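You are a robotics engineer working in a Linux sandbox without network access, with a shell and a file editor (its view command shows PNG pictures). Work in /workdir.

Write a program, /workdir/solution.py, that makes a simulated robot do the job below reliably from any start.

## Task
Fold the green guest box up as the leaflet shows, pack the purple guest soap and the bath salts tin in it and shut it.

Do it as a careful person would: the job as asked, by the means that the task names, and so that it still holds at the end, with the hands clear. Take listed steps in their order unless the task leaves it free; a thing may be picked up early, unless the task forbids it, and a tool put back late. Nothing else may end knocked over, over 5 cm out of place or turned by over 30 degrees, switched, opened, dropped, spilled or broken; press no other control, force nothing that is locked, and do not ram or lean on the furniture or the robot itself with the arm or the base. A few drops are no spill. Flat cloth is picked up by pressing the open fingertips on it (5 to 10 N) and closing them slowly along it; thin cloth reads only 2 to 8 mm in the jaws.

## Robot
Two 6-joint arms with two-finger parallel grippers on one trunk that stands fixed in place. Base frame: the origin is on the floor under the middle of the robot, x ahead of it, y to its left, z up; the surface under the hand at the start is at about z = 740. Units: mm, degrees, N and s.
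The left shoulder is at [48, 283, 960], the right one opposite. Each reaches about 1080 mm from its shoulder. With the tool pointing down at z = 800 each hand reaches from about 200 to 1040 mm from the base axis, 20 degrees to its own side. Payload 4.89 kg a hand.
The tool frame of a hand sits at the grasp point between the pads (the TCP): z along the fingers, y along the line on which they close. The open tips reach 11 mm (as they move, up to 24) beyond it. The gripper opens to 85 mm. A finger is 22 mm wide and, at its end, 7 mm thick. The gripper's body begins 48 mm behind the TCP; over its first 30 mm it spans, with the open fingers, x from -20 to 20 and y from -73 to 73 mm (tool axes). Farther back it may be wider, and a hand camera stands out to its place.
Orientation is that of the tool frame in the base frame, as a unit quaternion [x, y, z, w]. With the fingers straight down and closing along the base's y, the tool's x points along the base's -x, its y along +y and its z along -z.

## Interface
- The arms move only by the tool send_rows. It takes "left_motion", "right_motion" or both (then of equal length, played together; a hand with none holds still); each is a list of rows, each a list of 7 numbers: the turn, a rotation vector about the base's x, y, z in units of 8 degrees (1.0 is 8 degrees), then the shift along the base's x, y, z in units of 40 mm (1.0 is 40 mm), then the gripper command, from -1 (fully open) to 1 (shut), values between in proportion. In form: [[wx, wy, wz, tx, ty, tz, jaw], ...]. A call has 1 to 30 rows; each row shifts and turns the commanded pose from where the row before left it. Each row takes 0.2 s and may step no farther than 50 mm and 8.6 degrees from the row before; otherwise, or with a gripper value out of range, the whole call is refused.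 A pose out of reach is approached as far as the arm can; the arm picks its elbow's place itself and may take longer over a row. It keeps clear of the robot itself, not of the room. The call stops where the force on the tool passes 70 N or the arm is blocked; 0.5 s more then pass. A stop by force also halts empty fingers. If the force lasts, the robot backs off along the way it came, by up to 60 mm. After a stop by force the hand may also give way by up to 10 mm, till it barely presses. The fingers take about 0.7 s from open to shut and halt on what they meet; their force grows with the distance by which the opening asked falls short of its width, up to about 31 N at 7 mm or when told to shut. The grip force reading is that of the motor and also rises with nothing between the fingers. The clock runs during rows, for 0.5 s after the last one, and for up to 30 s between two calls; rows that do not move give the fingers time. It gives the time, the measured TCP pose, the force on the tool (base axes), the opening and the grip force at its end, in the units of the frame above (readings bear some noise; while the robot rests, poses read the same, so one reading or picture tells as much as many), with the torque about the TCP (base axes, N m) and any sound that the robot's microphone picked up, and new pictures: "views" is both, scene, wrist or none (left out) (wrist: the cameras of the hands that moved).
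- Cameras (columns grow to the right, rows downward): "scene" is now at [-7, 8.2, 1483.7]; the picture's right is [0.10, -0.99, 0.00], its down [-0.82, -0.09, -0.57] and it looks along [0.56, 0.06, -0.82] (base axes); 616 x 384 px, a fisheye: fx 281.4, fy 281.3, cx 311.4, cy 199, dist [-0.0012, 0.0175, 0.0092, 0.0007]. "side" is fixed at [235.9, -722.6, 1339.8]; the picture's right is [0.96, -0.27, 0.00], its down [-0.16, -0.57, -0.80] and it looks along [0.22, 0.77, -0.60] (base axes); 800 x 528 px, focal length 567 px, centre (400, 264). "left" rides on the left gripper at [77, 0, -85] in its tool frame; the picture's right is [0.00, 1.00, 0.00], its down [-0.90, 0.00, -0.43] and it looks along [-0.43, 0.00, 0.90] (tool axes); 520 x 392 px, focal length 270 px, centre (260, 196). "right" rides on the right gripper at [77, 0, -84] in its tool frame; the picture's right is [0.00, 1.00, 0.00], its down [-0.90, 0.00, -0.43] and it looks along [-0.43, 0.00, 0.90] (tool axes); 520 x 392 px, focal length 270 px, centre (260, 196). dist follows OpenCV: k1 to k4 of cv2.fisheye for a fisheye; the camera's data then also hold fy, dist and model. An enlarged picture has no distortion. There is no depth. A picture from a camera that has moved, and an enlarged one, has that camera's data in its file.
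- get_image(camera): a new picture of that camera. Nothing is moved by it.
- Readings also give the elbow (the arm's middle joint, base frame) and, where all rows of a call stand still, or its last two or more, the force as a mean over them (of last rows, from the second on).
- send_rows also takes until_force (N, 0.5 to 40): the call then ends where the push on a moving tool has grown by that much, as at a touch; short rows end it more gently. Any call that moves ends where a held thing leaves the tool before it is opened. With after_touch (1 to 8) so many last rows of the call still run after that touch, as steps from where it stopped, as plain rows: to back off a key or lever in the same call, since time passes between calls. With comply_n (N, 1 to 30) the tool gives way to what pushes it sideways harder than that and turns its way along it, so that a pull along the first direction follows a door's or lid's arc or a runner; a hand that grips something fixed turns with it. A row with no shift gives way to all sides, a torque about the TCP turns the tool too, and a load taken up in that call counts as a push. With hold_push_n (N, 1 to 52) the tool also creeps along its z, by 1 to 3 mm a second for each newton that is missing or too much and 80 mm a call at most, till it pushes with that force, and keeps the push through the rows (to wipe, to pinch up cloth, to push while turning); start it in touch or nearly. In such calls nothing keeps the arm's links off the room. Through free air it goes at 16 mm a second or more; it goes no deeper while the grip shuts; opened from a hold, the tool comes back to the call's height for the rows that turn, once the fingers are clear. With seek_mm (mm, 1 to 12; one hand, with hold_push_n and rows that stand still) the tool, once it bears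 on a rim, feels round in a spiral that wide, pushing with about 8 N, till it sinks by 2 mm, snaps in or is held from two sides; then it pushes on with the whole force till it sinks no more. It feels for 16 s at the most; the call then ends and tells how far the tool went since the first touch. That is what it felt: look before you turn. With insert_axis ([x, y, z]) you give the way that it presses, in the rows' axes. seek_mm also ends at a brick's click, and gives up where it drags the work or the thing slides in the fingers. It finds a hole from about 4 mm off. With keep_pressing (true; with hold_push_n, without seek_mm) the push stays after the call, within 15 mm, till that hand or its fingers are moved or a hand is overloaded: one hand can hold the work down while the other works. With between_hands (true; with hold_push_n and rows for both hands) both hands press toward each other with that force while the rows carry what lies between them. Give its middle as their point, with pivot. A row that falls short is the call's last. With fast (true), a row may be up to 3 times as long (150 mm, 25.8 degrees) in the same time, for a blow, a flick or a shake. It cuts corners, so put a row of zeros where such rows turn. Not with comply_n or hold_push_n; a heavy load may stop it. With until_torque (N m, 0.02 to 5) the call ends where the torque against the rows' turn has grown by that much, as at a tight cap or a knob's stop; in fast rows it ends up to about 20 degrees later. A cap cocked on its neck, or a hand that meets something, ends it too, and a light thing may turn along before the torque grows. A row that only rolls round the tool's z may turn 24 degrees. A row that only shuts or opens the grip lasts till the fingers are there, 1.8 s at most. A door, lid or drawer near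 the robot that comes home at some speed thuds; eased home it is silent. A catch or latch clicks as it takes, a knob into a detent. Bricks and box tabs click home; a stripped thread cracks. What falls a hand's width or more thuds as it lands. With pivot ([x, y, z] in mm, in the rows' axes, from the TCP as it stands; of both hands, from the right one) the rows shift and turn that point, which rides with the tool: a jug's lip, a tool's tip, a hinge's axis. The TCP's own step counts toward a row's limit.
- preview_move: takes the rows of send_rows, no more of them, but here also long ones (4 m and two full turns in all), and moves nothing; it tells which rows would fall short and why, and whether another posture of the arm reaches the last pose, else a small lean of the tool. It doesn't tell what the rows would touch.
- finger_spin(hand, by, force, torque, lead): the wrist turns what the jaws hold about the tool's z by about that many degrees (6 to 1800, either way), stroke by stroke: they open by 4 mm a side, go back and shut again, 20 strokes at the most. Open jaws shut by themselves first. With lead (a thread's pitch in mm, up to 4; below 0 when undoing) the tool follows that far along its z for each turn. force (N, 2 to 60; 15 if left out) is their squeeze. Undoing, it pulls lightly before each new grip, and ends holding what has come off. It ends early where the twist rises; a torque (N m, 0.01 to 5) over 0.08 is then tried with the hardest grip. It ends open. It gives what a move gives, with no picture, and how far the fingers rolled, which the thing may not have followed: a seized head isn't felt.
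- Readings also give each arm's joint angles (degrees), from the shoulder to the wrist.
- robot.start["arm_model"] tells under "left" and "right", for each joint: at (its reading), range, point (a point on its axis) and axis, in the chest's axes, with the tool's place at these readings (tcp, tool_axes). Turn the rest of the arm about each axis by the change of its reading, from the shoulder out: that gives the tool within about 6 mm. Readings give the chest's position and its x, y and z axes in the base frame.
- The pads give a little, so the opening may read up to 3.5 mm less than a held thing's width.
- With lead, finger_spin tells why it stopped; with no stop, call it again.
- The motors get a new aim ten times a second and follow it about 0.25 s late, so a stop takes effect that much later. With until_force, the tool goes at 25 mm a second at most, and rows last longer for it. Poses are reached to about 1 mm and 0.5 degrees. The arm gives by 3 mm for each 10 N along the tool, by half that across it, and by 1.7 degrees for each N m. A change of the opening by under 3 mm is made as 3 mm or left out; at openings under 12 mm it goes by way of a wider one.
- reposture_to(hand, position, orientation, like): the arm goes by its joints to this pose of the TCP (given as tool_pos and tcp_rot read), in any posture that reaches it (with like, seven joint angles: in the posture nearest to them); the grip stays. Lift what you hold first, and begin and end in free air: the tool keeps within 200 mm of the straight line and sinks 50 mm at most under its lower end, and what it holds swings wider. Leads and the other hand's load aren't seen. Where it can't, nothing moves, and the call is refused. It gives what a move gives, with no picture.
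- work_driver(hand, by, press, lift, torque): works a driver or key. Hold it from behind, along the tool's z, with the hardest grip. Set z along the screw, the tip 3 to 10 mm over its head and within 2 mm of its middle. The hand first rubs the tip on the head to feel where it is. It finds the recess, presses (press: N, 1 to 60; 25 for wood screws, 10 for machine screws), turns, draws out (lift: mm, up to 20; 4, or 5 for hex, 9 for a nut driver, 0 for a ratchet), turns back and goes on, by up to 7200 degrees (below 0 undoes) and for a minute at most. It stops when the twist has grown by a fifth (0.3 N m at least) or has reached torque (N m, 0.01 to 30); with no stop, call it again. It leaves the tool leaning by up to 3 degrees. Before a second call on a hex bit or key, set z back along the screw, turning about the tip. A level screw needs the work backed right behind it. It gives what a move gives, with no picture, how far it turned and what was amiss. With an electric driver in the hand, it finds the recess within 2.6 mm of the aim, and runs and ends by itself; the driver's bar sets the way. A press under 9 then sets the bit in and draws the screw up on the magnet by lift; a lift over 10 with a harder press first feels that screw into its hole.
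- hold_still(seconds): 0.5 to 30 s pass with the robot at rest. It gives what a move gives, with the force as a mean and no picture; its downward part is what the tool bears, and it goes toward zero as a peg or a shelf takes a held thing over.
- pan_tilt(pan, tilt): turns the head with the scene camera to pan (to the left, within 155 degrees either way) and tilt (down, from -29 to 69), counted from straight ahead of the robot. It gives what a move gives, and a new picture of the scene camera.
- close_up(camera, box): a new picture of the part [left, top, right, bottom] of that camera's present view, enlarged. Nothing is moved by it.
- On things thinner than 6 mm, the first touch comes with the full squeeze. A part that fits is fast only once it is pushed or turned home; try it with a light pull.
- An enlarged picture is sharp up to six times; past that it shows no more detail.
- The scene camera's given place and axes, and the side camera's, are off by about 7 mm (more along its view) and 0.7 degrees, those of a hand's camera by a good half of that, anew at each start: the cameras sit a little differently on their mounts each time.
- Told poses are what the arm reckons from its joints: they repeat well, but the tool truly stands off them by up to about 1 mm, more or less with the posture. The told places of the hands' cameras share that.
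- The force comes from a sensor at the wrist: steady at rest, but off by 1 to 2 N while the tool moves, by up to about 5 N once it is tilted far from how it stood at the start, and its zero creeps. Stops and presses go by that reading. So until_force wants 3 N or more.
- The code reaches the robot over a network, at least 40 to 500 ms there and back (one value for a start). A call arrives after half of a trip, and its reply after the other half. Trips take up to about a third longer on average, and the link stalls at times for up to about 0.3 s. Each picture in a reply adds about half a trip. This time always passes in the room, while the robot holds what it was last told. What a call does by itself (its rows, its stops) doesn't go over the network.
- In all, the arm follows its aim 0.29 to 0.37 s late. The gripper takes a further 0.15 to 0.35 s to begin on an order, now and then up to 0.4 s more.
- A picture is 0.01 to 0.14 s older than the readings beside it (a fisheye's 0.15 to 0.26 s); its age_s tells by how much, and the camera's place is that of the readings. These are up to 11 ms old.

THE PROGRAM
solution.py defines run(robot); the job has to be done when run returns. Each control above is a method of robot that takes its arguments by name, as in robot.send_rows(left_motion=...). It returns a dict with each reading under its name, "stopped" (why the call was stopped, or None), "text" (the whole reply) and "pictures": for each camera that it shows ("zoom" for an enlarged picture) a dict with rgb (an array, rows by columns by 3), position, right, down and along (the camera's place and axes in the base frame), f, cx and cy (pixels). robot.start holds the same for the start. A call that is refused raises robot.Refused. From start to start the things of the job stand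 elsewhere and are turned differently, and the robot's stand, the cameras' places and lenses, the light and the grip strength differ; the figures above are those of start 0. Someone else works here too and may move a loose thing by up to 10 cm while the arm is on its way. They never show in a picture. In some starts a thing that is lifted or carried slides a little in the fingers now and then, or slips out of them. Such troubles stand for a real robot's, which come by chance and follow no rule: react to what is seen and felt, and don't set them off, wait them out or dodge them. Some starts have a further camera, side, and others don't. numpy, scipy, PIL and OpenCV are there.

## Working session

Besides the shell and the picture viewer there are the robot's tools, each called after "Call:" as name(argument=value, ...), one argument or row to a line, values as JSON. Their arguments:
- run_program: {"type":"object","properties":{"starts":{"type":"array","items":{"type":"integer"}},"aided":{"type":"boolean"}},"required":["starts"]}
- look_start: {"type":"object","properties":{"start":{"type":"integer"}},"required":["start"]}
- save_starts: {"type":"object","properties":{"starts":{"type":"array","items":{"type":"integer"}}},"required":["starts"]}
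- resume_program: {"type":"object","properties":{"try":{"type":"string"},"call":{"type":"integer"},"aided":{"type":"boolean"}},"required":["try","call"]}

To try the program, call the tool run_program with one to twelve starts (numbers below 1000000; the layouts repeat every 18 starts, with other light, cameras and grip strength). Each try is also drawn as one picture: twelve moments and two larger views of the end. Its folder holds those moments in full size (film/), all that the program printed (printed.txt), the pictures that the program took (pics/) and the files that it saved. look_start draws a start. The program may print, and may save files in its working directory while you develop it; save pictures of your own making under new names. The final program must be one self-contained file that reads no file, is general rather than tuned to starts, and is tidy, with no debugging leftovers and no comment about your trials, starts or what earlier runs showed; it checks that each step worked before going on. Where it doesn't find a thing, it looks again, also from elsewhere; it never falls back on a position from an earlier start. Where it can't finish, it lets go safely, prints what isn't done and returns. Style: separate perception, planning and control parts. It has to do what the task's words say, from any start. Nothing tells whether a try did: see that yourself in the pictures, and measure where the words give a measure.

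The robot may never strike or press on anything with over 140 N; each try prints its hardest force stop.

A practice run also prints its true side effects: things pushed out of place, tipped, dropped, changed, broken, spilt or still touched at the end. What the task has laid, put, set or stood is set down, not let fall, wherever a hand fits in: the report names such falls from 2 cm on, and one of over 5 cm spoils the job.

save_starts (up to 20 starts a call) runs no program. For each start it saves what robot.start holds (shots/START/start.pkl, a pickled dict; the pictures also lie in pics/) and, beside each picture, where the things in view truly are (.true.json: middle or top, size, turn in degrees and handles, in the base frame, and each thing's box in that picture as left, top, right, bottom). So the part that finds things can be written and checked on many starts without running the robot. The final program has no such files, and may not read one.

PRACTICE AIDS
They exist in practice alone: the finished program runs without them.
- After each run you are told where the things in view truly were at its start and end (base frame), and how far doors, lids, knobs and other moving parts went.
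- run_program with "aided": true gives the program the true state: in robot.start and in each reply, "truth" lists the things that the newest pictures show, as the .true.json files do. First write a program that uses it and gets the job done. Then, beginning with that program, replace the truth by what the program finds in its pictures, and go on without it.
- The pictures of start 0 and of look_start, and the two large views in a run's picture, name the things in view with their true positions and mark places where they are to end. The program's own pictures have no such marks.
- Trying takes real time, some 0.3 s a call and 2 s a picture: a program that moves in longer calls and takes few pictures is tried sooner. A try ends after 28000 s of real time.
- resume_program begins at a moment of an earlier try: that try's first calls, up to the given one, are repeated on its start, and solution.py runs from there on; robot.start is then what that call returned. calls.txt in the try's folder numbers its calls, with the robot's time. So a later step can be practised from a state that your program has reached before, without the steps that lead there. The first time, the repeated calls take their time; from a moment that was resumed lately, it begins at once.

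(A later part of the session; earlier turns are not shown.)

Call:
resume_program(
  try="053_start108",
  call=185,
)

```text
start 108: the program ran to its end; ended at 381 s after 1 calls; force stops 0; side effects: none; picture: runs/057_start108/film.png
truly, at the start (base frame, mm): green guest box middle [439.0, -79.0, 741.0], turned 179.0 degrees; purple guest soap middle [494.0, 216.0, 754.0], turned 87.0 degrees; green guest box inside top [439.0, -80.0, 742.0], turned 179.0 degrees; bath salts tin middle [398.0, 226.0, 754.0], turned 76.0 degrees; guest box leaflet middle [719.0, -43.0, 873.0], turned -76.0 degrees; green guest box left back ear middle [545.0, -170.0, 741.0], turned to 0.0 degrees (shut 90.0, open 0.0); green guest box left side middle [547.0, -82.0, 741.0], turned to -0.0 degrees (shut 90.0, open 0.0); green guest box left lid wing middle [533.0, -259.0, 741.0], turned to 0.0 degrees (shut 90.0, open 0.0); green guest box back wall middle [437.0, -168.0, 741.0], turned to -0.0 degrees (shut 90.0, open 0.0); green guest box left front ear middle [549.0, 7.0, 741.0], turned to -0.0 degrees (shut 90.0, open 0.0); green guest box lid middle [435.0, -254.0, 741.0], turned to -0.0 degrees (shut 90.0, open 0.0); red soap tray middle [446.0, 221.0, 745.0], turned 84.0 degrees; green guest box front wall middle [442.0, 10.0, 741.0], turned to -0.0 degrees (shut 90.0, open 0.0); green guest box lid flap middle [433.0, -335.0, 741.0], turned to -0.0 degrees (shut 90.0, open 0.0); green guest box wall top middle [442.0, 39.0, 741.0], turned to -0.0 degrees (shut 90.0, open 0.0); green guest box right back ear middle [330.0, -165.0, 741.0], turned to 0.0 degrees (shut 90.0, open 0.0)
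truly, at the end (base frame, mm): green guest box middle [453.0, -138.0, 741.0], turned -170.0 degrees; purple guest soap middle [426.0, -147.0, 751.0], turned 10.0 degrees; green guest box inside top [453.0, -139.0, 742.0], turned -170.0 degrees; bath salts tin middle [480.0, 220.0, 754.0], turned 77.0 degrees; red soap tray middle [446.0, 221.0, 745.0], turned 84.0 degrees; green guest box lid flap middle [493.0, -360.0, 835.0], turned to 42.6 degrees (shut 90.0, open 0.0); green guest box front wall middle [442.0, -76.0, 768.0], turned to 89.5 degrees (shut 90.0, open 0.0); green guest box wall top middle [442.0, -78.0, 795.0], turned to 90.3 degrees (shut 90.0, open 0.0); green guest box left front ear middle [492.0, -70.0, 767.0], turned to 89.6 degrees (shut 90.0, open 0.0); green guest box inner wall middle [442.0, -81.0, 768.0], turned to 88.9 degrees (shut 90.0, open 0.0); green guest box right lid wing middle [406.0, -307.0, 808.0], turned to 95.5 degrees (shut 90.0, open 0.0); green guest box right front ear middle [392.0, -88.0, 767.0], turned to 89.6 degrees (shut 90.0, open 0.0); green guest box lid middle [482.0, -299.0, 789.0], turned to 0.0 degrees (shut 90.0, open 0.0); green guest box left lid wing middle [555.0, -280.0, 808.0], turned to 95.4 degrees (shut 90.0, open 0.0); green guest box left side middle [532.0, -123.0, 768.0], turned to 91.4 degrees (shut 90.0, open 0.0); green guest box right side middle [374.0, -152.0, 768.0], turned to 91.4 degrees (shut 90.0, open 0.0)
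truly, parts that move: green guest box left back ear turns from 90 (shut) to 0 (open) degrees: 0 at the start, -0.1 to 101.4 on the way, 92.2 at the end; green guest box left side turns from 90 (shut) to 0 (open) degrees: -0 at the start, -0 to 91.6 on the way, 91.4 at the end; green guest box left lid wing turns from 90 (shut) to 0 (open) degrees: 0 at the start, 0 to 95.5 on the way, 95.4 at the end; green guest box back wall turns from 90 (shut) to 0 (open) degrees: -0 at the start, -0 to 39 on the way, 25.1 at the end; green guest box left front ear turns from 90 (shut) to 0 (open) degrees: -0 at the start, -0.1 to 90.1 on the way, 89.6 at the end; green guest box lid turns from 90 (shut) to 0 (open) degrees: -0 at the start, -0.2 to 0.1 on the way, 0 at the end; green guest box front wall turns from 90 (shut) to 0 (open) degrees: -0 at the start, -0 to 90.6 on the way, 89.5 at the end; green guest box lid flap turns from 90 (shut) to 0 (open) degrees: -0 at the start, -0 to 50.1 on the way, 42.6 at the end
stopped: None
width: 46.4 pos: [398.3, 224.9, 773.6] force: [0.2, 0.3, -0.5]
[]
```

Call:
resume_program(
  try="054_start114",
  call=286,
)

```text
start 114: the program ran to its end; ended at 524 s after 1 calls; force stops 0; side effects: none; picture: runs/058_start114/film.png
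truly, at the start (base frame, mm): green guest box middle [362.0, -219.0, 741.0], turned -161.0 degrees; purple guest soap middle [310.0, 84.0, 754.0], turned -90.0 degrees; green guest box inside top [363.0, -220.0, 742.0], turned -161.0 degrees; bath salts tin middle [405.0, 80.0, 754.0], turned -101.0 degrees; guest box leaflet middle [677.0, -287.0, 873.0], turned -105.0 degrees; green guest box left lid wing middle [513.0, -355.0, 741.0], turned to 0.0 degrees (shut 90.0, open 0.0); green guest box left back ear middle [493.0, -268.0, 741.0], turned to 0.0 degrees (shut 90.0, open 0.0); green guest box lid flap middle [446.0, -461.0, 741.0], turned to -0.0 degrees (shut 90.0, open 0.0); green guest box lid middle [419.0, -384.0, 741.0], turned to -0.0 degrees (shut 90.0, open 0.0); green guest box left front ear middle [435.0, -100.0, 741.0], turned to -0.0 degrees (shut 90.0, open 0.0); red soap tray middle [357.0, 82.0, 745.0], turned -93.0 degrees; green guest box back wall middle [391.0, -303.0, 741.0], turned to -0.0 degrees (shut 90.0, open 0.0); green guest box left side middle [464.0, -184.0, 741.0], turned to -0.0 degrees (shut 90.0, open 0.0); green guest box right lid wing middle [328.0, -419.0, 741.0], turned to 0.0 degrees (shut 90.0, open 0.0); green guest box inner wall middle [314.0, -80.0, 741.0], turned to -0.0 degrees (shut 90.0, open 0.0); green guest box wall top middle [323.0, -107.0, 741.0], turned to -0.0 degrees (shut 90.0, open 0.0)
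truly, at the end (base frame, mm): green guest box middle [398.0, -83.0, 741.0], turned -179.0 degrees; purple guest soap middle [368.0, -86.0, 751.0], turned -179.0 degrees; green guest box inside top [398.0, -84.0, 742.0], turned -179.0 degrees; bath salts tin middle [329.0, 77.0, 754.0], turned -102.0 degrees; red soap tray middle [357.0, 82.0, 745.0], turned -93.0 degrees; green guest box front wall middle [397.0, -21.0, 768.0], turned to 89.5 degrees (shut 90.0, open 0.0); green guest box wall top middle [397.0, -23.0, 795.0], turned to 87.8 degrees (shut 90.0, open 0.0); green guest box inner wall middle [397.0, -26.0, 769.0], turned to 91.5 degrees (shut 90.0, open 0.0); green guest box left front ear middle [448.0, -22.0, 767.0], turned to 89.6 degrees (shut 90.0, open 0.0); green guest box right front ear middle [345.0, -24.0, 768.0], turned to 89.6 degrees (shut 90.0, open 0.0); green guest box left side middle [478.0, -82.0, 768.0], turned to 91.3 degrees (shut 90.0, open 0.0); green guest box right side middle [317.0, -85.0, 768.0], turned to 89.1 degrees (shut 90.0, open 0.0); green guest box left back ear middle [451.0, -140.0, 767.0], turned to 92.8 degrees (shut 90.0, open 0.0); green guest box right back ear middle [346.0, -143.0, 768.0], turned to 91.3 degrees (shut 90.0, open 0.0); green guest box back wall middle [400.0, -170.0, 752.0], turned to 24.4 degrees (shut 90.0, open 0.0); green guest box lid flap middle [402.0, -310.0, 833.0], turned to 43.5 degrees (shut 90.0, open 0.0)
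truly, parts that move: green guest box left lid wing turns from 90 (shut) to 0 (open) degrees: 0 at the start, 0 to 95.5 on the way, 95.4 at the end; green guest box left back ear turns from 90 (shut) to 0 (open) degrees: 0 at the start, -0.1 to 103.5 on the way, 92.8 at the end; green guest box lid flap turns from 90 (shut) to 0 (open) degrees: -0 at the start, -0 to 49.8 on the way, 43.5 at the end; green guest box lid turns from 90 (shut) to 0 (open) degrees: -0 at the start, -0.2 to 0.1 on the way, 0 at the end; green guest box left front ear turns from 90 (shut) to 0 (open) degrees: -0 at the start, -0.1 to 90.1 on the way, 89.6 at the end; green guest box back wall turns from 90 (shut) to 0 (open) degrees: -0 at the start, -0.1 to 38.5 on the way, 24.4 at the end; green guest box left side turns from 90 (shut) to 0 (open) degrees: -0 at the start, -0 to 91.6 on the way, 91.3 at the end; green guest box right lid wing turns from 90 (shut) to 0 (open) degrees: 0 at the start, 0 to 95.5 on the way, 95.3 at the end
stopped: None
width: 46.4 pos: [404.0, 79.4, 774.2] force: [0.3, 0.1, -0.3]
[]
```

```bash
cd /workdir && cp backup/solution_053.py solution.py && cmp solution.py runs/055_start119/solution.py && echo "final file restored"
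```

```text
final file restored
```

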